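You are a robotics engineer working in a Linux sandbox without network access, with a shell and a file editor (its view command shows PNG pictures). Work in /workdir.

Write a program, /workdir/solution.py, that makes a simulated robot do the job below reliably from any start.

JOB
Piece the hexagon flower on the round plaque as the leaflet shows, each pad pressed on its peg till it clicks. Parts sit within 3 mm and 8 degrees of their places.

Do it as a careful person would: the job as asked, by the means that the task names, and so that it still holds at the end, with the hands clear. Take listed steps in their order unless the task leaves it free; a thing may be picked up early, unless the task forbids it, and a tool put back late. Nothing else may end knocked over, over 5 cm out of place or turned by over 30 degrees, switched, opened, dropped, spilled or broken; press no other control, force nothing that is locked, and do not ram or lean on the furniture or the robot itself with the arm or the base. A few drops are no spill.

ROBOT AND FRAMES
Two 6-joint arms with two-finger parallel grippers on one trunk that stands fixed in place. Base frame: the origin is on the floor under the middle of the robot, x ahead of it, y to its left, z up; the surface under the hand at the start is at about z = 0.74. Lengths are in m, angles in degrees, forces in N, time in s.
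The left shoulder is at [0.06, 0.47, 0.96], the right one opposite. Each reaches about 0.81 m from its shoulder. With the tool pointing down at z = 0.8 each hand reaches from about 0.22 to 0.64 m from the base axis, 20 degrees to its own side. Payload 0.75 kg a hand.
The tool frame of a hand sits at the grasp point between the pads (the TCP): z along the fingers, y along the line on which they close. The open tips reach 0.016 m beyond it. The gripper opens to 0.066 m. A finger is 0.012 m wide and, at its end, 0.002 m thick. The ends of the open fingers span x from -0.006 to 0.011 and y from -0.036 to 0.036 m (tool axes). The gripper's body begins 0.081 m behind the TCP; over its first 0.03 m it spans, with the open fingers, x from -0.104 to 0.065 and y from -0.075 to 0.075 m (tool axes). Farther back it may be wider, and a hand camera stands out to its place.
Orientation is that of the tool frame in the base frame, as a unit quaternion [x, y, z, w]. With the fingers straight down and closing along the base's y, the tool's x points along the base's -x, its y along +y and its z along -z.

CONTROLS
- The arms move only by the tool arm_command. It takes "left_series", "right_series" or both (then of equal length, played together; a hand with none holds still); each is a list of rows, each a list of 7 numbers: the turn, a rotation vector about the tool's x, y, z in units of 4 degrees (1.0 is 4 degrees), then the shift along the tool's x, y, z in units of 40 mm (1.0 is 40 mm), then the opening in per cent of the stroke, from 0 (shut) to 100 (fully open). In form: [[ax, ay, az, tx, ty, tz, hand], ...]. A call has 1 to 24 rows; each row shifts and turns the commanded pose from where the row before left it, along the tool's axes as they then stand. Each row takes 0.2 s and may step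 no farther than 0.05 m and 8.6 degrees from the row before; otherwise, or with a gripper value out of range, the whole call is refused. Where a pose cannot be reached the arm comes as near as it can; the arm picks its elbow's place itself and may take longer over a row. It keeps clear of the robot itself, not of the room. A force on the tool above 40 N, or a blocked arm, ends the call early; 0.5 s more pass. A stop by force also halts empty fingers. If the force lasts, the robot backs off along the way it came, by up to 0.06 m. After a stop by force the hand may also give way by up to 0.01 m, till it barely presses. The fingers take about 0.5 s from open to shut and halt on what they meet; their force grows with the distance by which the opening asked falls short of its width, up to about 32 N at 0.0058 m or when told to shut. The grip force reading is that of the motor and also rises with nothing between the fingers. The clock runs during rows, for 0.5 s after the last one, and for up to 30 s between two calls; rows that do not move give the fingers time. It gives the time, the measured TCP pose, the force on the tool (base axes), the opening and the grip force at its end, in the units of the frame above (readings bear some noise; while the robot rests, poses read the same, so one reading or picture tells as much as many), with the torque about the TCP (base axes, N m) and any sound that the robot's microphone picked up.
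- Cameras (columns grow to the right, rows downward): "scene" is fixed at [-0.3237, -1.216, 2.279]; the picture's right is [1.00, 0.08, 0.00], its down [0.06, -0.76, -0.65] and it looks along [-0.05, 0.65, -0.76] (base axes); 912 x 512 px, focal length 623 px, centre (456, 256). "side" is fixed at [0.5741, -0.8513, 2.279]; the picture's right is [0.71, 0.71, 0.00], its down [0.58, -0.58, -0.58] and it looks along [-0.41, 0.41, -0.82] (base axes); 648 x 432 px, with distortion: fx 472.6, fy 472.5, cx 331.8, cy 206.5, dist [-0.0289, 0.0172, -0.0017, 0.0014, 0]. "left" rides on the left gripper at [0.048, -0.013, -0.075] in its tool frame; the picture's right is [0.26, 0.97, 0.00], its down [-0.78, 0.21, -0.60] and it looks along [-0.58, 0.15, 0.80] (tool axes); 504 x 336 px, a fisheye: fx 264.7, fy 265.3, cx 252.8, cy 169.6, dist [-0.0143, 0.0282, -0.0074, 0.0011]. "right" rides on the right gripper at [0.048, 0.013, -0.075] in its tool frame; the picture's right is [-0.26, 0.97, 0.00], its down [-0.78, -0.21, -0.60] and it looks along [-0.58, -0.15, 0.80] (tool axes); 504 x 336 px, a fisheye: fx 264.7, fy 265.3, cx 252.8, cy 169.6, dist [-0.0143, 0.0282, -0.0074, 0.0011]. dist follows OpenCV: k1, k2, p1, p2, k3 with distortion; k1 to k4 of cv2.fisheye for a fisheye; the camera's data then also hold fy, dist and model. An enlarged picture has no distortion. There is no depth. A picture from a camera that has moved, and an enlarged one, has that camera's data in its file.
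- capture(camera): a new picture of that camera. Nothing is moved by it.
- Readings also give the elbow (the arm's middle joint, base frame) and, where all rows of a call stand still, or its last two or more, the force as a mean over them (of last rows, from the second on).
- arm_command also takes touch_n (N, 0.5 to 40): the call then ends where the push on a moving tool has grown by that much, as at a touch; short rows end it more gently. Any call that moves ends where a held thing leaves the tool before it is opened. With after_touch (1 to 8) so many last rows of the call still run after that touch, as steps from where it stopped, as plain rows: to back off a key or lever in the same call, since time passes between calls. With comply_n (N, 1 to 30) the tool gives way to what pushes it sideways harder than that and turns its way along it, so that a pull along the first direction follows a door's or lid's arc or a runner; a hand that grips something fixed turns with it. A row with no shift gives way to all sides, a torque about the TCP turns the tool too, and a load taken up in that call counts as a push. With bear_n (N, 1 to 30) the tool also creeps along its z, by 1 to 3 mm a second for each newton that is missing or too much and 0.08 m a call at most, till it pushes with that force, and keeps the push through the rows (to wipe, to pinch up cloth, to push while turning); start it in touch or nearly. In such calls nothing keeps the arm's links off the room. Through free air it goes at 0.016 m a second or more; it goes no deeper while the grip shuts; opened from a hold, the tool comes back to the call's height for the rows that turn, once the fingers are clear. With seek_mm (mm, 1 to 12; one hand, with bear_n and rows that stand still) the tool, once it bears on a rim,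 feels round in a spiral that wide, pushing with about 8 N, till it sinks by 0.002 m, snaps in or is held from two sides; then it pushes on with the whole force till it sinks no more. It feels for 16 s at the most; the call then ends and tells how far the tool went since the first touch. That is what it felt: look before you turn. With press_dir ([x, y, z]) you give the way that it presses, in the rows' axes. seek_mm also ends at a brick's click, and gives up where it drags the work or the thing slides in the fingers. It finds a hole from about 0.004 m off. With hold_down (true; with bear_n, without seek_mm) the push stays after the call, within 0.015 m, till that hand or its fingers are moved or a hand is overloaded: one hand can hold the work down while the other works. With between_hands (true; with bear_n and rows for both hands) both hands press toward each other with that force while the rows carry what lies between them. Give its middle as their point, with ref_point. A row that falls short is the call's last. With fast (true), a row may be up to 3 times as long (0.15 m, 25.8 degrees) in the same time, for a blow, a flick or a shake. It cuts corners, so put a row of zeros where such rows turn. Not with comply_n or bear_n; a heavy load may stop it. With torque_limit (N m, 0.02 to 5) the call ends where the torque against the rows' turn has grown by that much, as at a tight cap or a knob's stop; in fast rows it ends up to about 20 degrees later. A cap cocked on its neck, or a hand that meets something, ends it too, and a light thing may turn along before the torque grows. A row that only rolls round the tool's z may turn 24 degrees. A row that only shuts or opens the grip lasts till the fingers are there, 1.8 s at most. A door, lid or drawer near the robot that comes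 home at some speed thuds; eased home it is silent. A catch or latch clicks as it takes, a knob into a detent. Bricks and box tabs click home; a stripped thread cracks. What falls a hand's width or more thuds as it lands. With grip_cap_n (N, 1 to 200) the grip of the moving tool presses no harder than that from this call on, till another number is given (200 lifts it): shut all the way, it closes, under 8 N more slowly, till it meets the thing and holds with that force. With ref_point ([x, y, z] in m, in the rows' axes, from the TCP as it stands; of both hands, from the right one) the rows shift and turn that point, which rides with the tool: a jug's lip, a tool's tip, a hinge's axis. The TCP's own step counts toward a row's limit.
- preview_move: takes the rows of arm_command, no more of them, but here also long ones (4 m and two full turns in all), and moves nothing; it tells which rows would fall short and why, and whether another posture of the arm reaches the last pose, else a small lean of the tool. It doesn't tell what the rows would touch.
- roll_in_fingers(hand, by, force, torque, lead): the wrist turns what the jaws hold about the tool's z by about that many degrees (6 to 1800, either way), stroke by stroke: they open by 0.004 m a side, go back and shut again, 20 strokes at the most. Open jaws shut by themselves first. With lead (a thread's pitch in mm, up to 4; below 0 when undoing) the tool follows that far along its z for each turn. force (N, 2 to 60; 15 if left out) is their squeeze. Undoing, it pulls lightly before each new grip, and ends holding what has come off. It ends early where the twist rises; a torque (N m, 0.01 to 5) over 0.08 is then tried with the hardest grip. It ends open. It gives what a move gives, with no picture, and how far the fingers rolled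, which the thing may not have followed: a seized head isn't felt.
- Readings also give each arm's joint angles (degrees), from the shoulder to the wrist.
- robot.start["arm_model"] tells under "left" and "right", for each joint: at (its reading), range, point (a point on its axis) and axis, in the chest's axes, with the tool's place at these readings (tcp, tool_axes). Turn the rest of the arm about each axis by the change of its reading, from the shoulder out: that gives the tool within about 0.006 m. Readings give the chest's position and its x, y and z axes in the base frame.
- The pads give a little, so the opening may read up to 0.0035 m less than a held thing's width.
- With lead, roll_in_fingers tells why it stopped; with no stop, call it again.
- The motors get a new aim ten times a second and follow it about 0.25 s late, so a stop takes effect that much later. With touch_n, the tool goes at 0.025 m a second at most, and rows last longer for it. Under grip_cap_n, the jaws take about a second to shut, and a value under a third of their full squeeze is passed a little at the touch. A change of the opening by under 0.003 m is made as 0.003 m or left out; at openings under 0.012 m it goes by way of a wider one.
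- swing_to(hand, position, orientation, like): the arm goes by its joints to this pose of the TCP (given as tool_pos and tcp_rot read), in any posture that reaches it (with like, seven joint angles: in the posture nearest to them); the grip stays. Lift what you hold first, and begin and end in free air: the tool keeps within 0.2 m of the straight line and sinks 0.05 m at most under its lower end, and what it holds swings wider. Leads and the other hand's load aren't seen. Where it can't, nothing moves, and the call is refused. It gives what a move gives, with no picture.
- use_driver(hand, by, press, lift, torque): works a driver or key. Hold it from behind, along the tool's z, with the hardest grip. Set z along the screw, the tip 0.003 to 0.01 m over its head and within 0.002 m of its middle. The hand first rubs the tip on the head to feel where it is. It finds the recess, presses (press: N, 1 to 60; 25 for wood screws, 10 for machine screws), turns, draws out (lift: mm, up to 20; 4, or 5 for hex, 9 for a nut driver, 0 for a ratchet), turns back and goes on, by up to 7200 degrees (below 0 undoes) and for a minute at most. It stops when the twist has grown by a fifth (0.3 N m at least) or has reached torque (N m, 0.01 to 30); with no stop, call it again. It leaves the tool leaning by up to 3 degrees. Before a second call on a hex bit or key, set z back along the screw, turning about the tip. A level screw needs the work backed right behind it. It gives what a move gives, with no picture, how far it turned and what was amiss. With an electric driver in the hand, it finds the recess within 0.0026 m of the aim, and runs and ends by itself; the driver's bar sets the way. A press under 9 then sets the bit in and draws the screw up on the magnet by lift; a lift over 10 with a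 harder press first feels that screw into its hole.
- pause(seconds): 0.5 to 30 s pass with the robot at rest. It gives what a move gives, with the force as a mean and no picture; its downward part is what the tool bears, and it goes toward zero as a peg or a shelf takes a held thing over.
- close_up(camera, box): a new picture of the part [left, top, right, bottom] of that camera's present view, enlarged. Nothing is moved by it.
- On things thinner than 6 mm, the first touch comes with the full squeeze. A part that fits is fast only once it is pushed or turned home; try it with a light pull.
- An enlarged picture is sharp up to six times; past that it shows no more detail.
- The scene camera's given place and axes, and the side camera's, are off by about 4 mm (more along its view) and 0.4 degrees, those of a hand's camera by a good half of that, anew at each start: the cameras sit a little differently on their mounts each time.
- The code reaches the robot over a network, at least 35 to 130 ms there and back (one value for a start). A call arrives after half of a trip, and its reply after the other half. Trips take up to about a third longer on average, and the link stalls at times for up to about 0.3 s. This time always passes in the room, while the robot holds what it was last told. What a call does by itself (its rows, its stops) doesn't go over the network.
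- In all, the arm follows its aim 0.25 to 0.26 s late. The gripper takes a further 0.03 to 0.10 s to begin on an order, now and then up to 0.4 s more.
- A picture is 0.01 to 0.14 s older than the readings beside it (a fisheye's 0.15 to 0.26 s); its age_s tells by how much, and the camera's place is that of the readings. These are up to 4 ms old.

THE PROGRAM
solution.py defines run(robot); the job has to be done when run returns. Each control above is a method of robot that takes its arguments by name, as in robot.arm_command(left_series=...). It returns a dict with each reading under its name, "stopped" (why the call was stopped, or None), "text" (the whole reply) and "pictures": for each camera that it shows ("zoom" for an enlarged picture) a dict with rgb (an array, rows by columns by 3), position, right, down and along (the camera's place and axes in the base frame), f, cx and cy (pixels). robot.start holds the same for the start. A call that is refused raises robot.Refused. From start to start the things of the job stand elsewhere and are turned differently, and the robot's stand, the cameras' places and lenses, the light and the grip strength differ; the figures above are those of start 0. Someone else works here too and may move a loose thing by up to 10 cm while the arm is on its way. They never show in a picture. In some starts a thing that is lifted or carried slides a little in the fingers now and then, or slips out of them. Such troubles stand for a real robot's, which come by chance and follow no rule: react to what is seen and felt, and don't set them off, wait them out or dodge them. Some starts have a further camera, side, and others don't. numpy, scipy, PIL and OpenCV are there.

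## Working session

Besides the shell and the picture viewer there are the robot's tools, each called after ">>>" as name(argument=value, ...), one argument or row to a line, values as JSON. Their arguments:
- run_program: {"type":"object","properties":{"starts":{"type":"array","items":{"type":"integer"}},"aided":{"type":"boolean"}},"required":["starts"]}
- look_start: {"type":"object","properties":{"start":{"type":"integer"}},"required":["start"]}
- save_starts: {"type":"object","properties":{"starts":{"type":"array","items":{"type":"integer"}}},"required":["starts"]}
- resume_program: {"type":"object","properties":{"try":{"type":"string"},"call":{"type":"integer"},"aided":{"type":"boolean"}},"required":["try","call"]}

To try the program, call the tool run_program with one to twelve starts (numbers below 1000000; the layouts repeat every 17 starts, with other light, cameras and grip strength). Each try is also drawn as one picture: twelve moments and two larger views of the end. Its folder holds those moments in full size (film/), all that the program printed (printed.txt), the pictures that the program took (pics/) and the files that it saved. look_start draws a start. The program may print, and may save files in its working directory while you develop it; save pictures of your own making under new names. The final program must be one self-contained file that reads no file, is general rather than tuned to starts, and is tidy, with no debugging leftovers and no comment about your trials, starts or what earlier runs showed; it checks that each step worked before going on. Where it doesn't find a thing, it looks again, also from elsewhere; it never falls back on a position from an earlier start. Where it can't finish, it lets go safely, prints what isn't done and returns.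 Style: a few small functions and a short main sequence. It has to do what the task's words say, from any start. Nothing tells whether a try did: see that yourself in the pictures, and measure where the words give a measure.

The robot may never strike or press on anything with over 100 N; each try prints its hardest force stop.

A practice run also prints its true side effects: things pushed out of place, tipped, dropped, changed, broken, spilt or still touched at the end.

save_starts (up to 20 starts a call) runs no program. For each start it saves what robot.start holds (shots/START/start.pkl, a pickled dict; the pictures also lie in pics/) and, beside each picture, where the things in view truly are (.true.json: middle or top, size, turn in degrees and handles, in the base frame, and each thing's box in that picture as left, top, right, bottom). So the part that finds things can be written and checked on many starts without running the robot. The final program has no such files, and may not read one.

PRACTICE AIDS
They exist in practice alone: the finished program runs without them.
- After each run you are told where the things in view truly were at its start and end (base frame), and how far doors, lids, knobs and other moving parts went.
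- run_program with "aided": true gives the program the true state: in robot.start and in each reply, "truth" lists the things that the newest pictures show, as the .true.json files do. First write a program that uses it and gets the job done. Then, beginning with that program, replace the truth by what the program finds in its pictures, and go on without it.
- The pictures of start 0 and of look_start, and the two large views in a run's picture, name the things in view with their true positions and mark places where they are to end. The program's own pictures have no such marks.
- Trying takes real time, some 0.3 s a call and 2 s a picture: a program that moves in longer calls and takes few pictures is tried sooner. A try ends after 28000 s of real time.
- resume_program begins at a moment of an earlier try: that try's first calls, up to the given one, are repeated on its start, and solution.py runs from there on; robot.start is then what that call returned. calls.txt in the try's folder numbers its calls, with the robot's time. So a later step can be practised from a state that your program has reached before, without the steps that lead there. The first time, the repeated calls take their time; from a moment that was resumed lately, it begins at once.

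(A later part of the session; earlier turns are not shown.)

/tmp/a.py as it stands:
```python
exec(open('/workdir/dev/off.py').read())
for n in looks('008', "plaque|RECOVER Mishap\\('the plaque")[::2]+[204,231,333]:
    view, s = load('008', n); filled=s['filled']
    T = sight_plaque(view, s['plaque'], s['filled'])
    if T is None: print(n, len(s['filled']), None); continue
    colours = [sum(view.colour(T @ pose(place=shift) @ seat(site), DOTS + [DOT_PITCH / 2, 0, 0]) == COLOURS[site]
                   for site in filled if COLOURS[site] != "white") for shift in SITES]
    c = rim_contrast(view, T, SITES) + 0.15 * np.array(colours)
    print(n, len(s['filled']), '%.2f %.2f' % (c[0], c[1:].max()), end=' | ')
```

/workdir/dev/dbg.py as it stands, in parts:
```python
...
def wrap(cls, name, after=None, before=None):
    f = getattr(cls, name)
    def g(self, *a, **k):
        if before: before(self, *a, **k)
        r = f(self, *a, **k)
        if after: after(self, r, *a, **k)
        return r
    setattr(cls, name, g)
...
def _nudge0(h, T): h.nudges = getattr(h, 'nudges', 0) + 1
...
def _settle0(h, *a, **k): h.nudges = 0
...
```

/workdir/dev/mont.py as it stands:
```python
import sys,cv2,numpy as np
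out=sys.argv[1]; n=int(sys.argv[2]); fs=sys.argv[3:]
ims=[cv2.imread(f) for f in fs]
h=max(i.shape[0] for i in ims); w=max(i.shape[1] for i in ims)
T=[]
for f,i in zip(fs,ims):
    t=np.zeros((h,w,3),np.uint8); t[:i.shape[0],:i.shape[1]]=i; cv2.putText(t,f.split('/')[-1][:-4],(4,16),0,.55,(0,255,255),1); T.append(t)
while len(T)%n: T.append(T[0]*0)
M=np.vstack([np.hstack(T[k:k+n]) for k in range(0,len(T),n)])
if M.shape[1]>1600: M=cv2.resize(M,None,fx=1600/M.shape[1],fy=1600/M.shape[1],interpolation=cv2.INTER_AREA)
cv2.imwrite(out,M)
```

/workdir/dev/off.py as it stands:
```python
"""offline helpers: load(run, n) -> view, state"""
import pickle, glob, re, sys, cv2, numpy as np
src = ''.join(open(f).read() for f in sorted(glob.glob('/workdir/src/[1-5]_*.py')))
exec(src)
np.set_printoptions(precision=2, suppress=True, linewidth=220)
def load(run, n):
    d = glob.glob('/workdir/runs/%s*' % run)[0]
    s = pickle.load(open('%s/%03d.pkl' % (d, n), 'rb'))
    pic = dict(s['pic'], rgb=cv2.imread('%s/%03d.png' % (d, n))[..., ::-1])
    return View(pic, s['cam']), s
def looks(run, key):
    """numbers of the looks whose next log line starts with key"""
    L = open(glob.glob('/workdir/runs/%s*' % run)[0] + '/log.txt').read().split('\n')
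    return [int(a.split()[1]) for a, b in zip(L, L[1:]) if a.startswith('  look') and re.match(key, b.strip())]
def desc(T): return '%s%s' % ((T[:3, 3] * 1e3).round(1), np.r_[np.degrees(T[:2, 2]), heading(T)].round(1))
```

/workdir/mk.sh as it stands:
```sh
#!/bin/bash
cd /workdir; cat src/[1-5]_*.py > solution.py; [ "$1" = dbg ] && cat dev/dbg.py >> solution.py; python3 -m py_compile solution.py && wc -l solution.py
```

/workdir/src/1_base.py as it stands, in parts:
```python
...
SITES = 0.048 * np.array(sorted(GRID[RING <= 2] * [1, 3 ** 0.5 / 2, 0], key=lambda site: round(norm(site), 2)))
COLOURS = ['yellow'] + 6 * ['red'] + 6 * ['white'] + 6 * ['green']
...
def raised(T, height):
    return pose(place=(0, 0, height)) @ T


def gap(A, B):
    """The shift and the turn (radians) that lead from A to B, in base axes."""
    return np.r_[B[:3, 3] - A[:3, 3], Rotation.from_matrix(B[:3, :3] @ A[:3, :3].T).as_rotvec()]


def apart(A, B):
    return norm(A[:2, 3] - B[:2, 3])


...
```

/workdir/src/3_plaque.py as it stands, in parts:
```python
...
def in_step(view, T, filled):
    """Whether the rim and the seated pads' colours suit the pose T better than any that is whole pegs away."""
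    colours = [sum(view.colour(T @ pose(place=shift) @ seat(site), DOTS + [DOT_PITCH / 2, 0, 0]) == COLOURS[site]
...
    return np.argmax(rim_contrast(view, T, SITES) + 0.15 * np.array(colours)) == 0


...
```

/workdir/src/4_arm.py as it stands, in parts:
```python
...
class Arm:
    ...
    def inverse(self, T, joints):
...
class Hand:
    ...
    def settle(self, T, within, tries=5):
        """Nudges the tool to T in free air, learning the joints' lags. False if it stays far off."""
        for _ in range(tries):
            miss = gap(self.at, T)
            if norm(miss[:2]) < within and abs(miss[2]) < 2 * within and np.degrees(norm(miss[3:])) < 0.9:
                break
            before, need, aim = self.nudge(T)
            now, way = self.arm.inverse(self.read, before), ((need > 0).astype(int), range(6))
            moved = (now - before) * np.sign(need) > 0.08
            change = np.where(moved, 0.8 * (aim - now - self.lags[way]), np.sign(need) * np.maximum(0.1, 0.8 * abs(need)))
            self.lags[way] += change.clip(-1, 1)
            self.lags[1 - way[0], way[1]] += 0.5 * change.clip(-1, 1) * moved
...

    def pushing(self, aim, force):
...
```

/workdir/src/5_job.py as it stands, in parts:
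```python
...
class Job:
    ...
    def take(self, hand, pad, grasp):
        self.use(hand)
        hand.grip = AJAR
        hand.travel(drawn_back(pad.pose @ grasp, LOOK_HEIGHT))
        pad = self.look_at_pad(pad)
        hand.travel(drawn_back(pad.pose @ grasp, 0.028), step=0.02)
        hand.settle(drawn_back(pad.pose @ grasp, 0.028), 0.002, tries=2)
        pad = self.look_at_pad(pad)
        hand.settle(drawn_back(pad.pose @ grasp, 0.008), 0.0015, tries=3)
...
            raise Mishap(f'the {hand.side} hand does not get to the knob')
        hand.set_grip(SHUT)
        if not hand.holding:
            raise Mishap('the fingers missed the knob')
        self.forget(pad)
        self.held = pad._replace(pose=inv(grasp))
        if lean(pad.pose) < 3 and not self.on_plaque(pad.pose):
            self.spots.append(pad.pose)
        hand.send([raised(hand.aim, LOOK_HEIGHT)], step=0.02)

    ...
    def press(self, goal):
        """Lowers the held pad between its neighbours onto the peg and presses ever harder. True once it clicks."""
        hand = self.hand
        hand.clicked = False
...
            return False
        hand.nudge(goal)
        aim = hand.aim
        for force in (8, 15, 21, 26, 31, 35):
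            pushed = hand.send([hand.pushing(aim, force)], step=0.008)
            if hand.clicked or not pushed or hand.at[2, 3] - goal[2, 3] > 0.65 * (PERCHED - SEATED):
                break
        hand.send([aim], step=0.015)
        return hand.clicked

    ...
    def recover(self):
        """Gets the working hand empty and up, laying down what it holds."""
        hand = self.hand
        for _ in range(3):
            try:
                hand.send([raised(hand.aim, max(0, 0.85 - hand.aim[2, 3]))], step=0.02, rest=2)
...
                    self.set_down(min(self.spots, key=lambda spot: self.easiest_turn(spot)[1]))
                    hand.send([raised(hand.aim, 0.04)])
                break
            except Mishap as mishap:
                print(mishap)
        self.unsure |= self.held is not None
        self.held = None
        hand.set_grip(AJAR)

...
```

```bash
cd /workdir && python3 - <<'EOF'
def sub(f, a, b):
    s = open(f).read(); assert s.count(a) == 1, (f, a, s.count(a)); open(f, 'w').write(s.replace(a, b))
f = 'src/3_plaque.py'
sub(f, "for site in filled) for shift in SITES]", "for site in filled if COLOURS[site] != 'white') for shift in SITES]")
f = 'src/5_job.py'
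sub(f, '''        hand.settle(raised(goal, 0.014), 0.0008)
        hand.settle(raised(goal, 0.008), 0.0008, tries=3)
''', '''        if not hand.settle(raised(goal, 0.016), 0.0008) or not hand.settle(raised(goal, 0.009), 0.0008, tries=2):
            return False
''')
sub(f, "if hand.settle(pad.pose @ grasp, 0.001) > 0.003:", "if not hand.settle(pad.pose @ grasp, 0.0012):")
sub(f, "if self.held and hand.holding:", "if self.held and hand.holding and self.spots:")
f = 'src/4_arm.py'
sub(f, '''Gives the distance that is left."""''', '''False if it stays far off."""''')
sub(f, "abs(miss[2]) < 1.5 * within and", "abs(miss[2]) < 2 * within and")
sub(f, "        return norm(gap(self.at, T)[:3])\n", "        return apart(self.at, T) < 2.5 * within and abs(gap(self.at, T)[2]) < 4 * within\n")
f = 'dev/dbg.py'
sub(f, "wrap(Hand, 'nudge', None, _nudge0)", '''NUD = open('nudges.txt', 'w')
def _nudge1(h, r, T):
    before, need, aim = r
    print(h.side, N[0], *np.r_[before, need, aim - before, h.arm.inverse(h.read, before) - before, h.lags.ravel(), gap(T, h.at)[:3] * 1e3].round(3), file=NUD, flush=True)
wrap(Hand, 'nudge', _nudge1, _nudge0)''')
EOF
./mk.sh dbg; sed -i 's/for site in filled) for shift/for site in filled if COLOURS[site] != "white") for shift/' /tmp/a.py; python3 /tmp/a.py
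```

```text
1004 solution.py
27 0 0.97 0.23 | 29 0 0.94 0.18 | 33 1 1.04 0.33 | 35 2 1.28 0.41 | 39 2 1.03 0.32 | 43 3 1.27 0.33 | 45 4 1.43 0.35 | 49 4 1.37 0.51 | 53 5 1.57 0.49 | 55 6 1.72 0.54 | 59 6 1.31 0.63 | 63 7 1.59 0.55 | 65 8 1.88 0.56 | 69 8 1.54 0.47 | 73 9 1.50 0.45 | 75 9 1.65 0.43 | 79 10 1.61 0.51 | 81 11 1.57 0.68 | 85 11 1.43 0.47 | 92 12 1.16 0.52 | 94 13 1.43 0.42 | 98 13 1.03 0.43 | 102 14 1.13 0.40 | 104 14 1.09 0.30 | 108 15 1.33 0.61 | 110 15 1.24 0.44 | 125 15 1.15 0.44 | 142 15 1.52 0.79 | 146 16 1.62 0.81 | 187 16 1.49 0.68 | 204 16 1.14 0.56 | 221 16 0.95 0.27 | 225 17 1.06 0.51 | 227 18 1.36 0.37 | 231 18 1.29 0.65 | 274 18 0.91 0.38 | 317 18 0.95 0.44 | 204 16 1.14 0.56 | 231 18 1.29 0.65 | 333 18 1.43 0.73 | 
```

>>> run_program(
  starts=[1,3,6,13],
)

```text
start 1: the program ran to its end; ended at 2159 s after 1732 calls; force stops 4, the hardest at 40 N; side effects: none; picture: runs/009_start1/film.png
truly, at the start (base frame, m): round plaque middle [0.376, 0.159, 0.751], turned -92.0 degrees; hexagon pad middle [0.289, 0.359, 0.761], turned -88.0 degrees; hexagon pad middle [0.361, -0.076, 0.761], turned -92.0 degrees; hexagon pad middle [0.463, 0.526, 0.761], turned 146.0 degrees; hexagon pad middle [0.268, -0.043, 0.761], turned -106.0 degrees; hexagon pad middle [0.436, -0.152, 0.761], turned -92.0 degrees; hexagon pad middle [0.36, 0.51, 0.761], turned -88.0 degrees; hexagon pad middle [0.478, 0.434, 0.761], turned 94.0 degrees; hexagon pad middle [0.573, 0.383, 0.757], turned -3.0 degrees; hexagon pad middle [0.286, 0.433, 0.761], turned -88.0 degrees; hexagon pad middle [0.528, -0.24, 0.761], turned -69.0 degrees; hexagon pad middle [0.255, 0.537, 0.761], turned -9.0 degrees; hexagon pad middle [0.434, -0.226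, 0.761], turned -92.0 degrees; hexagon pad middle [0.26, -0.195, 0.761], turned -49.0 degrees; hexagon pad middle [0.51, -0.104, 0.761], turned -7.0 degrees; hexagon pad middle [0.443, 0.365, 0.761], turned -88.0 degrees
truly, at the end (base frame, m): round plaque middle [0.374, 0.16, 0.751], turned -92.0 degrees; hexagon pad middle [0.374, 0.16, 0.769], turned -92.0 degrees; hexagon pad middle [0.372, 0.112, 0.769], turned -93.0 degrees; hexagon pad middle [0.416, 0.183, 0.769], turned 89.0 degrees; hexagon pad middle [0.333, 0.186, 0.769], turned -151.0 degrees; hexagon pad middle [0.415, 0.135, 0.769], turned -33.0 degrees; hexagon pad middle [0.375, 0.208, 0.769], turned -92.0 degrees; hexagon pad middle [0.332, 0.138, 0.769], turned 29.0 degrees; hexagon pad middle [0.291, 0.163, 0.769], turned -32.0 degrees; hexagon pad middle [0.455, 0.11, 0.769], turned -91.0 degrees; hexagon pad middle [0.418, 0.231, 0.769], turned 28.0 degrees; hexagon pad middle [0.292, 0.211, 0.769], turned -151.0 degrees; hexagon pad middle [0.457, 0.158, 0.769], turned -32.0 degrees; hexagon pad middle [0.289, 0.115, 0.769], turned 28.0 degrees; hexagon pad middle [0.33, 0.09, 0.769], turned 28.0 degrees; hexagon pad middle [0.459, 0.206, 0.769], turned -92.0 degrees
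the plaque is not where it was
the plaque is not where it was
the plaque is not where it was
the plaque is not where it was
the right hand met something
the plaque is not where it was
a green pad has turned
the plaque is not where it was
a green pad is not where it was
the plaque is not where it was
the peg is out of reach
the right hand met something
the right hand met something
the right hand met something
All pads are clicked home.
{'press': 37, 'fail': 18, 'stops': 4, 'relays': 2, 'sup': 269} pics 301 real 2139

start 3: the program ran to its end; ended at 1111 s after 895 calls; force stops 0; side effects: none; picture: runs/009_start3/film.png
truly, at the start (base frame, m): round plaque middle [0.452, -0.017, 0.751], turned 5.0 degrees; hexagon pad middle [0.285, 0.206, 0.761], turned -90.0 degrees; hexagon pad middle [0.361, -0.226, 0.761], turned -90.0 degrees; hexagon pad middle [0.439, 0.354, 0.761], turned -90.0 degrees; hexagon pad middle [0.261, -0.215, 0.761], turned 128.0 degrees; hexagon pad middle [0.438, -0.3, 0.761], turned -90.0 degrees; hexagon pad middle [0.361, 0.372, 0.761], turned 99.0 degrees; hexagon pad middle [0.439, 0.28, 0.761], turned -90.0 degrees; hexagon pad middle [0.563, 0.174, 0.758], turned -26.0 degrees; hexagon pad middle [0.285, 0.28, 0.761], turned -90.0 degrees; hexagon pad middle [0.346, -0.409, 0.761], turned 66.0 degrees; hexagon pad middle [0.285, 0.354, 0.761], turned -90.0 degrees; hexagon pad middle [0.475, -0.4, 0.761], turned -22.0 degrees; hexagon pad middle [0.284, -0.3, 0.761], turned -90.0 degrees; hexagon pad middle [0.518, -0.245, 0.761], turned 146.0 degrees; hexagon pad middle [0.439, 0.206, 0.761], turned -90.0 degrees
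truly, at the end (base frame, m): round plaque middle [0.451, -0.017, 0.751], turned 5.0 degrees; hexagon pad middle [0.451, -0.017, 0.769], turned -54.0 degrees; hexagon pad middle [0.478, -0.056, 0.769], turned -115.0 degrees; hexagon pad middle [0.403, -0.021, 0.769], turned -175.0 degrees; hexagon pad middle [0.431, -0.06, 0.769], turned 64.0 degrees; hexagon pad middle [0.498, -0.012, 0.769], turned -55.0 degrees; hexagon pad middle [0.423, 0.022, 0.769], turned -54.0 degrees; hexagon pad middle [0.471, 0.027, 0.769], turned -114.0 degrees; hexagon pad middle [0.518, 0.031, 0.769], turned -54.0 degrees; hexagon pad middle [0.491, 0.071, 0.769], turned -55.0 degrees; hexagon pad middle [0.459, -0.1, 0.769], turned 65.0 degrees; hexagon pad middle [0.395, 0.061, 0.769], turned -54.0 degrees; hexagon pad middle [0.375, 0.018, 0.769], turned 66.0 degrees; hexagon pad middle [0.411, -0.104, 0.769], turned -174.0 degrees; hexagon pad middle [0.526, -0.051, 0.769], turned -175.0 degrees; hexagon pad middle [0.546, -0.008, 0.769], turned 5.0 degrees
a red pad is not where it was
All pads are clicked home.
{'press': 30, 'fail': 11, 'stops': 0, 'relays': 0, 'sup': 117} pics 136 real 1074

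start 6: the program ran to its end; ended at 1087 s after 913 calls; force stops 0; side effects: none; picture: runs/009_start6/film.png
truly, at the start (base frame, m): round plaque middle [0.463, 0.042, 0.751], turned -94.0 degrees; hexagon pad middle [0.335, 0.256, 0.761], turned -90.0 degrees; hexagon pad middle [0.409, -0.178, 0.761], turned -89.0 degrees; hexagon pad middle [0.518, 0.406, 0.761], turned 139.0 degrees; hexagon pad middle [0.313, -0.157, 0.761], turned 2.0 degrees; hexagon pad middle [0.552, -0.252, 0.761], turned -74.0 degrees; hexagon pad middle [0.412, 0.404, 0.761], turned -90.0 degrees; hexagon pad middle [0.589, 0.432, 0.761], turned 0.0 degrees; hexagon pad middle [0.595, 0.241, 0.761], turned 178.0 degrees; hexagon pad middle [0.335, 0.33, 0.761], turned -90.0 degrees; hexagon pad middle [0.411, -0.326, 0.761], turned -89.0 degrees; hexagon pad middle [0.335, 0.404, 0.761], turned -90.0 degrees; hexagon pad middle [0.55, -0.356, 0.761], turned -177.0 degrees; hexagon pad middle [0.321, -0.255, 0.761], turned 7.0 degrees; hexagon pad middle [0.498, -0.153, 0.761], turned 129.0 degrees; hexagon pad middle [0.496, 0.221, 0.761], turned 95.0 degrees
truly, at the end (base frame, m): round plaque middle [0.461, 0.04, 0.751], turned -94.0 degrees; hexagon pad middle [0.461, 0.04, 0.769], turned -94.0 degrees; hexagon pad middle [0.458, -0.007, 0.769], turned -94.0 degrees; hexagon pad middle [0.504, 0.062, 0.769], turned 86.0 degrees; hexagon pad middle [0.501, 0.014, 0.769], turned -34.0 degrees; hexagon pad middle [0.418, 0.019, 0.769], turned -33.0 degrees; hexagon pad middle [0.421, 0.067, 0.769], turned 146.0 degrees; hexagon pad middle [0.464, 0.088, 0.769], turned 26.0 degrees; hexagon pad middle [0.507, 0.11, 0.769], turned -153.0 degrees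; hexagon pad middle [0.375, -0.002, 0.769], turned -154.0 degrees; hexagon pad middle [0.415, -0.029, 0.769], turned -153.0 degrees; hexagon pad middle [0.381, 0.094, 0.769], turned 146.0 degrees; hexagon pad middle [0.378, 0.046, 0.769], turned -93.0 degrees; hexagon pad middle [0.455, -0.055, 0.769], turned -34.0 degrees; hexagon pad middle [0.498, -0.034, 0.769], turned 147.0 degrees; hexagon pad middle [0.547, 0.083, 0.769], turned 87.0 degrees
a red pad has turned
All pads are clicked home.
{'press': 32, 'fail': 13, 'stops': 0, 'relays': 1, 'sup': 143} pics 128 real 1015

start 13: the program ran to its end; ended at 1283 s after 1081 calls; force stops 0; side effects: none; picture: runs/009_start13/film.png
truly, at the start (base frame, m): round plaque middle [0.485, 0.021, 0.751], turned -90.0 degrees; hexagon pad middle [0.308, 0.251, 0.761], turned 98.0 degrees; hexagon pad middle [0.409, -0.178, 0.761], turned -89.0 degrees; hexagon pad middle [0.476, 0.41, 0.761], turned -87.0 degrees; hexagon pad middle [0.314, -0.168, 0.761], turned 122.0 degrees; hexagon pad middle [0.523, -0.251, 0.761], turned 144.0 degrees; hexagon pad middle [0.399, 0.405, 0.761], turned -87.0 degrees; hexagon pad middle [0.48, 0.336, 0.761], turned -87.0 degrees; hexagon pad middle [0.667, 0.252, 0.753], turned -158.0 degrees; hexagon pad middle [0.326, 0.327, 0.761], turned -87.0 degrees; hexagon pad middle [0.411, -0.357, 0.761], turned -52.0 degrees; hexagon pad middle [0.322, 0.401, 0.761], turned -87.0 degrees; hexagon pad middle [0.489, -0.324, 0.761], turned -89.0 degrees; hexagon pad middle [0.334, -0.254, 0.761], turned -89.0 degrees; hexagon pad middle [0.521, -0.175, 0.761], turned -1.0 degrees; hexagon pad middle [0.513, 0.261, 0.761], turned 123.0 degrees
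truly, at the end (base frame, m): round plaque middle [0.484, 0.019, 0.751], turned -89.0 degrees; hexagon pad middle [0.484, 0.019, 0.769], turned 150.0 degrees; hexagon pad middle [0.526, -0.004, 0.769], turned -149.0 degrees; hexagon pad middle [0.483, 0.067, 0.769], turned -89.0 degrees; hexagon pad middle [0.525, 0.044, 0.769], turned 150.0 degrees; hexagon pad middle [0.484, -0.029, 0.769], turned 150.0 degrees; hexagon pad middle [0.442, 0.043, 0.769], turned 151.0 degrees; hexagon pad middle [0.442, -0.005, 0.769], turned -150.0 degrees; hexagon pad middle [0.567, 0.02, 0.769], turned -149.0 degrees; hexagon pad middle [0.483, 0.115, 0.769], turned -29.0 degrees; hexagon pad middle [0.401, 0.018, 0.769], turned 31.0 degrees; hexagon pad middle [0.4, 0.066, 0.769], turned 150.0 degrees; hexagon pad middle [0.526, -0.052, 0.769], turned -90.0 degrees; hexagon pad middle [0.485, -0.077, 0.769], turned -149.0 degrees; hexagon pad middle [0.441, 0.091, 0.769], turned 31.0 degrees; hexagon pad middle [0.566, 0.068, 0.769], turned 90.0 degrees
a red pad is not where it was
a red pad is not where it was
All pads are clicked home.
{'press': 39, 'fail': 20, 'stops': 0, 'relays': 0, 'sup': 156} pics 161 real 1212
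```

```bash
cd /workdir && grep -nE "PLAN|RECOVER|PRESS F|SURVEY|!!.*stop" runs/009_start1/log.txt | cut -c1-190
```

```text
15:SURVEY plaque [377.7 164.4 762.8][ 0.1 -0.2 28.5] 19 pads 
35:PLAN left yellow [290.6 358.9 761.2][-0.3 -0.4  2.6] tilt 0 cost 0.1 site 0 
59:PLAN left red [464.  522.8 761.7][ 0.3 -0.5 56.3] tilt 0 cost 0.0 site 6 
77:    PRESS False off [ 2.4 -2.6  5.8]
85:    PRESS False off [ 2.3 -2.2  5.8]
100:PLAN left red [480.3 435.  760.6][-1.4  0.9  3.9] tilt 0 cost 0.1 site 1 
124:PLAN left red [360.8 506.  761.2][1.8 1.3 2.7] tilt 0 cost 0.2 site 4 
140:    PRESS False off [-1.2 -1.6 15.9]
147:    PRESS False off [ 2.2 -0.9 11.4]
162:PLAN left red [274.  -47.2 762.2][ -0.1   0.1 -15.2] tilt 0 cost 0.7 site 2 
180:    PRESS False off [ 1.9 -1.6  8.1]
194:PLAN left red [367.2 -78.3 761.5][ 0.2  0.2 -0.9] tilt 15 cost 2.0 site 3 
219:PLAN right red [ 440.9 -153.2  763. ][-0.1  0.8 -0.9] tilt 0 cost 4.0 site None [272.6 -37.3 756.9][  0.   -0.  -15.1]
229:PLAN left red [274.1 -36.5 755.9][-0.4 -0.2 44.9] tilt 0 cost 0.0 site 5 
254:PLAN left white [362.9 433.8 761.2][-1.  -0.2  3. ] tilt 0 cost 0.4 site 9 
278:PLAN left white [574.5 385.2 758.7][ 11.1   0.7 -92.8] tilt 0 cost 1.2 site 7 
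295:    PRESS False off [-2.   1.1  7.7]
310:PLAN right white [ 529.4 -244.1  756.5][ 0.1 -0.1 22.5] tilt 21 cost 3.9 site 8 
323:RECOVER Mishap('the plaque is not where it was') pic 72 width 0.0153
340:SURVEY plaque [377.4 163.  762.4][-0.1  0.1 28. ] 10 pads 
351:PLAN right white [ 526.8 -224.3  757.5][-2.   0.3 23.3] tilt 21 cost 4.1 site 8 
360:RECOVER Mishap('the plaque is not where it was') pic 90 width 0.0153
375:SURVEY plaque [378.4 163.4 762.3][-0.3 -0.1 28. ] 10 pads 
386:PLAN right white [ 525.1 -229.5  758.2][ 1.5 -1.  22.7] tilt 21 cost 3.9 site 8 
395:RECOVER Mishap('the plaque is not where it was') pic 106 width 0.0156
412:SURVEY plaque [378.1 163.3 762.8][-0.1  0.3 27.9] 10 pads 
423:PLAN left white [361.3 -69.6 759.2][ 0.4  0.3 55.4] tilt 15 cost 2.3 site 11 
440:    PRESS False off [-1.  -2.2  8.7]
455:PLAN right white [ 438.5 -225.4  762.9][-0.  -0.5  0.6] tilt 15 cost 3.9 site 8 
464:RECOVER Mishap('the plaque is not where it was') pic 130 width 0.0153
481:SURVEY plaque [375.8 162.5 761.5][-0.   0.  27.8] 9 pads 
491:PLAN right white [ 524.2 -234.5  755.3][ 1.1 -0.1 22.8] tilt 15 cost 3.9 site 8 
518:    PRESS False off [-3.8 -1.4 -2.7]
524:      !! 1103.3 ['right hand out of reach, approached as far as the arm can: row 4 (row 4: joint 2 at its end (1 is at the shoulder); short by 0.009 m and 2.0 degrees)', 'stopped in row 
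525:RECOVER Mishap('the right hand met something') pic 151 width 0.0155
528:PLAN left white [362.1 -61.1 757.7][-0.1 -0.  52.7] tilt 15 cost 1.4 site 12 
546:    PRESS False off [ 1.5 -2.2  5.9]
554:    PRESS False off [ 2.7 -0.1  6. ]
569:PLAN right white [ 513.4 -102.2  763.5][-0.  -1.  83.9] tilt 21 cost 3.8 site 8 
594:PLAN right white [ 339.1 -257.9  762.3][  1.9  -0.6 -62. ] tilt 0 cost 5.0 site None [363.5 -49.9 756.3][-0.   0.  42.2]
604:PLAN left white [363.1 -49.1 757.3][  0.1  -0.2 -17.6] tilt 15 cost 0.9 site 10 
629:PLAN left green [442.3 364.7 761.5][-0.9 -1.8  2.4] tilt 0 cost 0.0 site 18 
645:    PRESS False off [-1.5  1.7 12.5]
653:    PRESS False off [ 2.4 -1.1  6.6]
660:    PRESS False off [-1.8  1.2  6.3]
674:PLAN left green [285.3 432.1 762.3][-0.7 -2.7  2.2] tilt 0 cost 0.1 site 17 
692:    PRESS False off [ 1.8 -1.2  6.9]
706:PLAN left green [365.4 361.9 762.7][ 0.3 -1.   2.2] tilt 0 cost 0.2 site 16 
730:PLAN left green [254.6 536.3 760.7][ 0.1 -0.  80.5] tilt 0 cost 0.6 site 14 
754:PLAN right green [ 362.1 -150.2  763.6][ 0.7  0.  -0.9] tilt 15 cost 3.4 site 15 
778:PLAN right green [ 268.  -205.2  761.4][ 1.  -1.1 41.6] tilt 15 cost 3.7 site 13 
791:RECOVER Mishap('the plaque is not where it was') pic 205 width 0.0155
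808:SURVEY plaque [374.9 161.7 763. ][-0.1  0.2 27.7] 2 pads 
811:PLAN right green [ 416.3 -179.1  778.3][ 11.3  11.2 -59.9] tilt 26 cost 2.5 site 13 
816:RECOVER Mishap('a green pad has turned') pic 222 width 0.036
817:PLAN right green [ 443.4 -157.5  756.5][   2.3    3.3 -119.9] tilt 21 cost 3.1 site 13 
826:RECOVER Mishap('the plaque is not where it was') pic 225 width 0.0153
841:SURVEY plaque [376.9 163.2 763. ][-0.4 -0.  28.1] 2 pads 
844:PLAN left green [374.  308.4 719.1][ -0.  -16.1  56.7] tilt 0 cost 1.1 site 13 
846:RECOVER Mishap('a green pad is not where it was') pic 239 width 0.0366
861:SURVEY plaque [375.8 162.8 762.7][-0.1  0.2 27.9] 1 pads 
863:PLAN right green [ 532.  -235.4  764.4][-0.6  0.1 26.3] tilt 21 cost 4.2 site 13 
872:RECOVER Mishap('the plaque is not where it was') pic 256 width 0.0153
889:SURVEY plaque [375.5 162.3 762.4][-0.2  0.2 27.8] 1 pads 
891:PLAN right green [ 514.1 -252.2  745.1][ 3.7  3.  85.8] tilt 21 cost 4.0 site 13 
908:    PRESS False off [-0.1 -3.5  4. ]
914:    PRESS False off [ 0.9 -2.1 13. ]
927:    PRESS False off [-2.1 -1.  -3.1]
933:    PRESS False off [-10.2 -20.   -3.9]
939:RECOVER Mishap('the peg is out of reach') pic 279 width 0.0156
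941:      !! 2028.8 ['stopped in row 7 (right hand): the force on the tool passed its limit at 40 N (the readings are from after the stop); the commanded pose is now the measured one'] F [6.
943:      !! 2036.6 ['stopped in row 10 (right hand): the force on the tool passed its limit at 40 N (the readings are from after the stop); the commanded pose is now the measured one'] F [4
945:      !! 2044.0 ['stopped in row 10 (right hand): the force on the tool passed its limit at 40 N (the readings are from after the stop); the commanded pose is now the measured one'] F [8
960:SURVEY plaque [375.3 162.6 762.7][-0.1  0.1 27.9] 1 pads 
962:PLAN left green [358.5 -34.8 758.6][  0.2   2.4 -91.6] tilt 15 cost 1.7 site 13 
```

```bash
cd /workdir && sed -n '59,99p;310,323p;491,527p' runs/009_start1/log.txt | cut -c1-230; python3 dev/mont.py v/a.png 3 runs/009_start1/{072,090,130,205,151,279}.png
```

```text
PLAN left red [464.  522.8 761.7][ 0.3 -0.5 56.3] tilt 0 cost 0.0 site 6 
  look 020 left t=131 real=168 q [ -7.  23. 101.  -1.  58.   6.] skew [ 0.9 -1.4  0.2]
    pad [463.5 525.  760.3][ 0.   0.  56.3] moved [-0.5  2.3 -1.4]
      settle n=2 [-0.4 -2.2  1.1] 0.6 deg
  look 021 left t=135 real=172 q [ -8.  27. 104.   0.  52.   3.] skew [ 0.4 -1.7  0.2]
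    pad [463.5 525.1 760.2][ 0.   0.  56.5] moved [ 0.   0.1 -0.1]
      settle n=1 [-1.2 -0.9 -0. ] 0.5 deg
      settle n=3 [-0.6  0.5  0.1] 0.4 deg
  look 022 left t=145 real=180 q [38. 30. 88. -1. 65. -7.] skew [ 0.4 -2.   0.2]
    plaque [377.1 163.2 760.5][-0.   0.  28.5] moved [-0.8 -0.7  0.2] support 55 rim 0.91
    held 18 [ 2.6  0.1 17.6][  2.1   2.2 135.7] change [ 0.4 -0.3  0.4][ 0.1  3.1 -0.7]
      settle n=2 [ 0.9 -1.  -0.7] 0.9 deg
  look 023 left t=150 real=185 q [40. 36. 88. -3. 60. -4.] skew [ 0.1 -1.4  0.2]
    plaque [378.1 163.7 761. ][ 0.  -0.  28.4] moved [1.  0.4 0.5] support 50 rim 0.97
    held 18 [ 2.6  0.1 17.6][  1.9   2.  135.7] change [ 0.  0. -0.][-0.  -0.3  0.1]
      settle n=1 [-0.2  0.1 -0.1] 0.4 deg
      settle n=2 [-0.4  0.  -1.7] 0.4 deg
      before 8 N: off [ 1.7 -1.9  5.9] F [-9.2, 7.8, 9.9]
    PRESS False off [ 2.4 -2.6  5.8]
      settle n=1 [-0.9 -0.4 -0.4] 0.6 deg
  look 024 left t=158 real=194 q [40. 36. 88. -3. 60. -5.] skew [ 0.1 -1.5  0.2]
    plaque [378.  163.7 760.8][-0.  -0.  28.4] moved [-0.   0.  -0.2] support 50 rim 0.97
    held 18 [ 2.7  0.1 17.5][  0.4   1.8 135.3] change [-0.1  0.1  0.1][ 0.9 -1.2  0.4]
      settle n=5 [ 0.7 -0.1  0.8] 0.5 deg
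      settle n=1 [-0.   0.2 -0.6] 0.3 deg
      before 8 N: off [ 2.1 -1.7  6.2] F [1.3, -1.3, 11.7]
    PRESS False off [ 2.3 -2.2  5.8]
      settle n=1 [-0.4 -0.7  2. ] 0.2 deg
  look 025 left t=169 real=205 q [39. 34. 90. -3. 58. -5.] skew [ 0.2 -1.5  0.2]
    plaque [377.7 163.5 760.8][-0.   0.  28.5] moved [-0.4 -0.2 -0. ] support 50 rim 0.89
    held 18 [ 2.9  0.1 17.4][ -1.2   1.7 135.1] change [-0.1  0.1  0.1][ 1.1 -1.2  0.3]
      settle n=5 [ 0.9 -1.2  1.4] 0.4 deg
      settle n=2 [ 0.6  0.9 -0.5] 0.3 deg
      before 8 N: off [-0.1  0.2  1.7] F [-3.5, 4.4, 4.6]
      before 15 N: off [-0.1  0.3  1.2] F [-0.8, 1.7, 11.3]
      before 21 N: off [0.3 0.3 0.7] F [-2.3, 4.0, 16.9]
      !! 180.7 ['heard: snap'] F [1.8, 0.4, 20.4]
    PRESS True off [ 0.6  0.5 -0.5]
  look 026 left t=186 real=220 q [40. 29. 90. -3. 62. -6.] skew [ 0.2 -1.1  0.2]
    plaque [377.3 163.5 760.5][ 0.  -0.  28.4] moved [-0.4 -0.1 -0.3] support 89 rim 0.96
    SEATED 6 [ 0.1 -0.1  0. ][ 0.5 -0.6  0.6]
PLAN right white [ 529.4 -244.1  756.5][ 0.1 -0.1 22.5] tilt 21 cost 3.9 site 8 
  look 069 right t=539 real=550 q [ 24.  24. 102.   2.  35. -12.] skew [-4.1 -1.7 -1.8]
    pad [ 526.3 -236.   755.3][ 0. -0. 26.] moved [-3.1  8.1 -1.2]
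      settle n=2 [-0.2 -0.  -0.8] 0.4 deg
  look 070 right t=543 real=553 q [ 26.  33.  96.   4.  34. -16.] skew [-2.9 -3.3 -2.2]
    pad [ 526.9 -237.6  755.4][-0.  -0.  26.1] moved [ 0.5 -1.6  0.1]
      settle n=3 [-1.7  2.7 -1.2] 0.6 deg
      settle n=5 [ 0.3 -1.2 -0.6] 0.8 deg
  look 071 right t=558 real=567 q [63. 43. 65.  1. 55. -9.] skew [-2.5 -2.8 -2.3]
    plaque [376.6 152.6 761.1][ 0.  -0.  31.7] moved [ -0.9 -13.2   0.9] support 22 rim 0.46
    held 18 [ 5.  -0.2 24.2][ -22.5    0.1 -163.6] change [ 1.1  0.1 -4.6][ 2.   0.7 -0.2]
      settle n=3 [ 0.3 -0.8 -0.8] 0.2 deg
  look 072 right t=565 real=575 q [ 61.  48.  65.   9.  46. -18.] skew [ 0.5 -1.2 -3.4]
RECOVER Mishap('the plaque is not where it was') pic 72 width 0.0153
PLAN right white [ 524.2 -234.5  755.3][ 1.1 -0.1 22.8] tilt 15 cost 3.9 site 8 
  look 146 right t=1047 real=1056 q [28. 30. 91. -4. 48.  9.] skew [-2.9 -1.5 -1.4]
    pad [ 528.2 -230.9  756.6][ 0.   0.  25.7] moved [4.  3.6 1.4]
      settle n=2 [ 1.2 -0.4  0.6] 0.1 deg
  look 147 right t=1051 real=1059 q [28. 36. 88. -6. 44.  8.] skew [-3.3 -2.4 -1.3]
    pad [ 528.5 -231.3  756.7][ 0.   0.  25.8] moved [ 0.3 -0.4  0. ]
      settle n=1 [-0.4 -1.1  0.7] 0.4 deg
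      settle n=4 [ 0.4 -0.5  0.1] 0.4 deg
  look 148 right t=1063 real=1069 q [66. 50. 50. -5. 69. 11.] skew [-3.2 -3.  -1.3]
    plaque [381.8 158.6 761.5][ 0.   0.  29.6] moved [ 6.  -3.9 -0. ] support 21 rim 0.65
    held 19 [ 4.3 -0.3 19.2][ -15.4   -0.  -180. ] change [-0.4 -0.3 -0.1][ 0.6 -0.  -0. ]
      settle n=3 [2.3 2.1 1. ] 0.4 deg
  look 149 right t=1070 real=1076 q [64. 60. 40. -3. 69.  7.] skew [-2.1 -4.4 -1.5]
    plaque [374.8 155.3 760.6][-0.   0.  28.4] moved [-6.9 -3.3 -0.9] support 20 rim 0.37
    held 20 [ 4.2 -0.3 19.4][-15.5   0.  179.9] change [ 0.1 -0.  -0.2][0.  0.  0.1]
      settle n=3 [1.3 1.9 4.9] 0.6 deg
  look 150 right t=1077 real=1084 q [66. 57. 45. -5. 66. 11.] skew [-3.5 -3.9 -1.2]
    plaque [375.4 154.7 761.3][ 0.  -0.  29.3] moved [ 0.6 -0.6  0.8] support 28 rim 0.43
    held 19 [ 4.4 -0.1 19.1][-15.7  -0.2 179.8] change [-0.2  0.1  0.2][ 0.2 -0.2  0.2]
      settle n=5 [-0.   0.3 -0.3] 0.2 deg
      settle n=2 [0.2 0.4 1.7] 0.5 deg
      before 8 N: off [-0.8  0.2 -0. ] F [0.7, 0.9, 3.0]
      before 15 N: off [-0.8 -0.3 -0.5] F [-3.2, -9.5, 10.1]
      before 21 N: off [-0.9 -0.5 -0.7] F [5.3, 8.6, 18.3]
      before 26 N: off [-1.1 -0.8 -0.8] F [-1.4, -6.2, 21.1]
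      before 31 N: off [-1.5 -1.  -0.9] F [8.0, 13.2, 26.9]
      before 35 N: off [-3.5 -3.6 -2.6] F [3.9, 3.8, 32.6]
    PRESS False off [-3.8 -1.4 -2.7]
      settle n=2 [-0.3  0.  -0.1] 0.5 deg
  look 151 right t=1098 real=1106 q [65. 57. 46. -5. 65.  9.] skew [-2.9 -3.7 -1.3]
    plaque [375.3 153.6 761.3][ 0.  -0.  29.7] moved [-0.1 -1.2  0. ] support 30 rim 0.40
    held 17 [ 2.4 -0.2 16.7][   0.3    1.1 -177.8] change [ 1.3 -0.   2.9][-15.9   1.4  -2.5]
      !! 1102.0 ['right hand out of reach, approached as far as the arm can: row 8 (row 8: joint 2 at its end (1 is at the shoulder); short by 0.003 m and 1.0 degrees)'] F [-3.0, -5.1, 17.5]
      !! 1103.3 ['right hand out of reach, approached as far as the arm can: row 4 (row 4: joint 2 at its end (1 is at the shoulder); short by 0.009 m and 2.0 degrees)', 'stopped in row 4 (right hand): the force on the tool passed
RECOVER Mishap('the right hand met something') pic 151 width 0.0155
  look 152 right t=1107 real=1117 q [54. 42. 70. -1. 74.  1.] skew [-2.4 -3.8 -1.5]
      settle n=3 [-0.8 -2.1 -4.1] 0.2 deg
```

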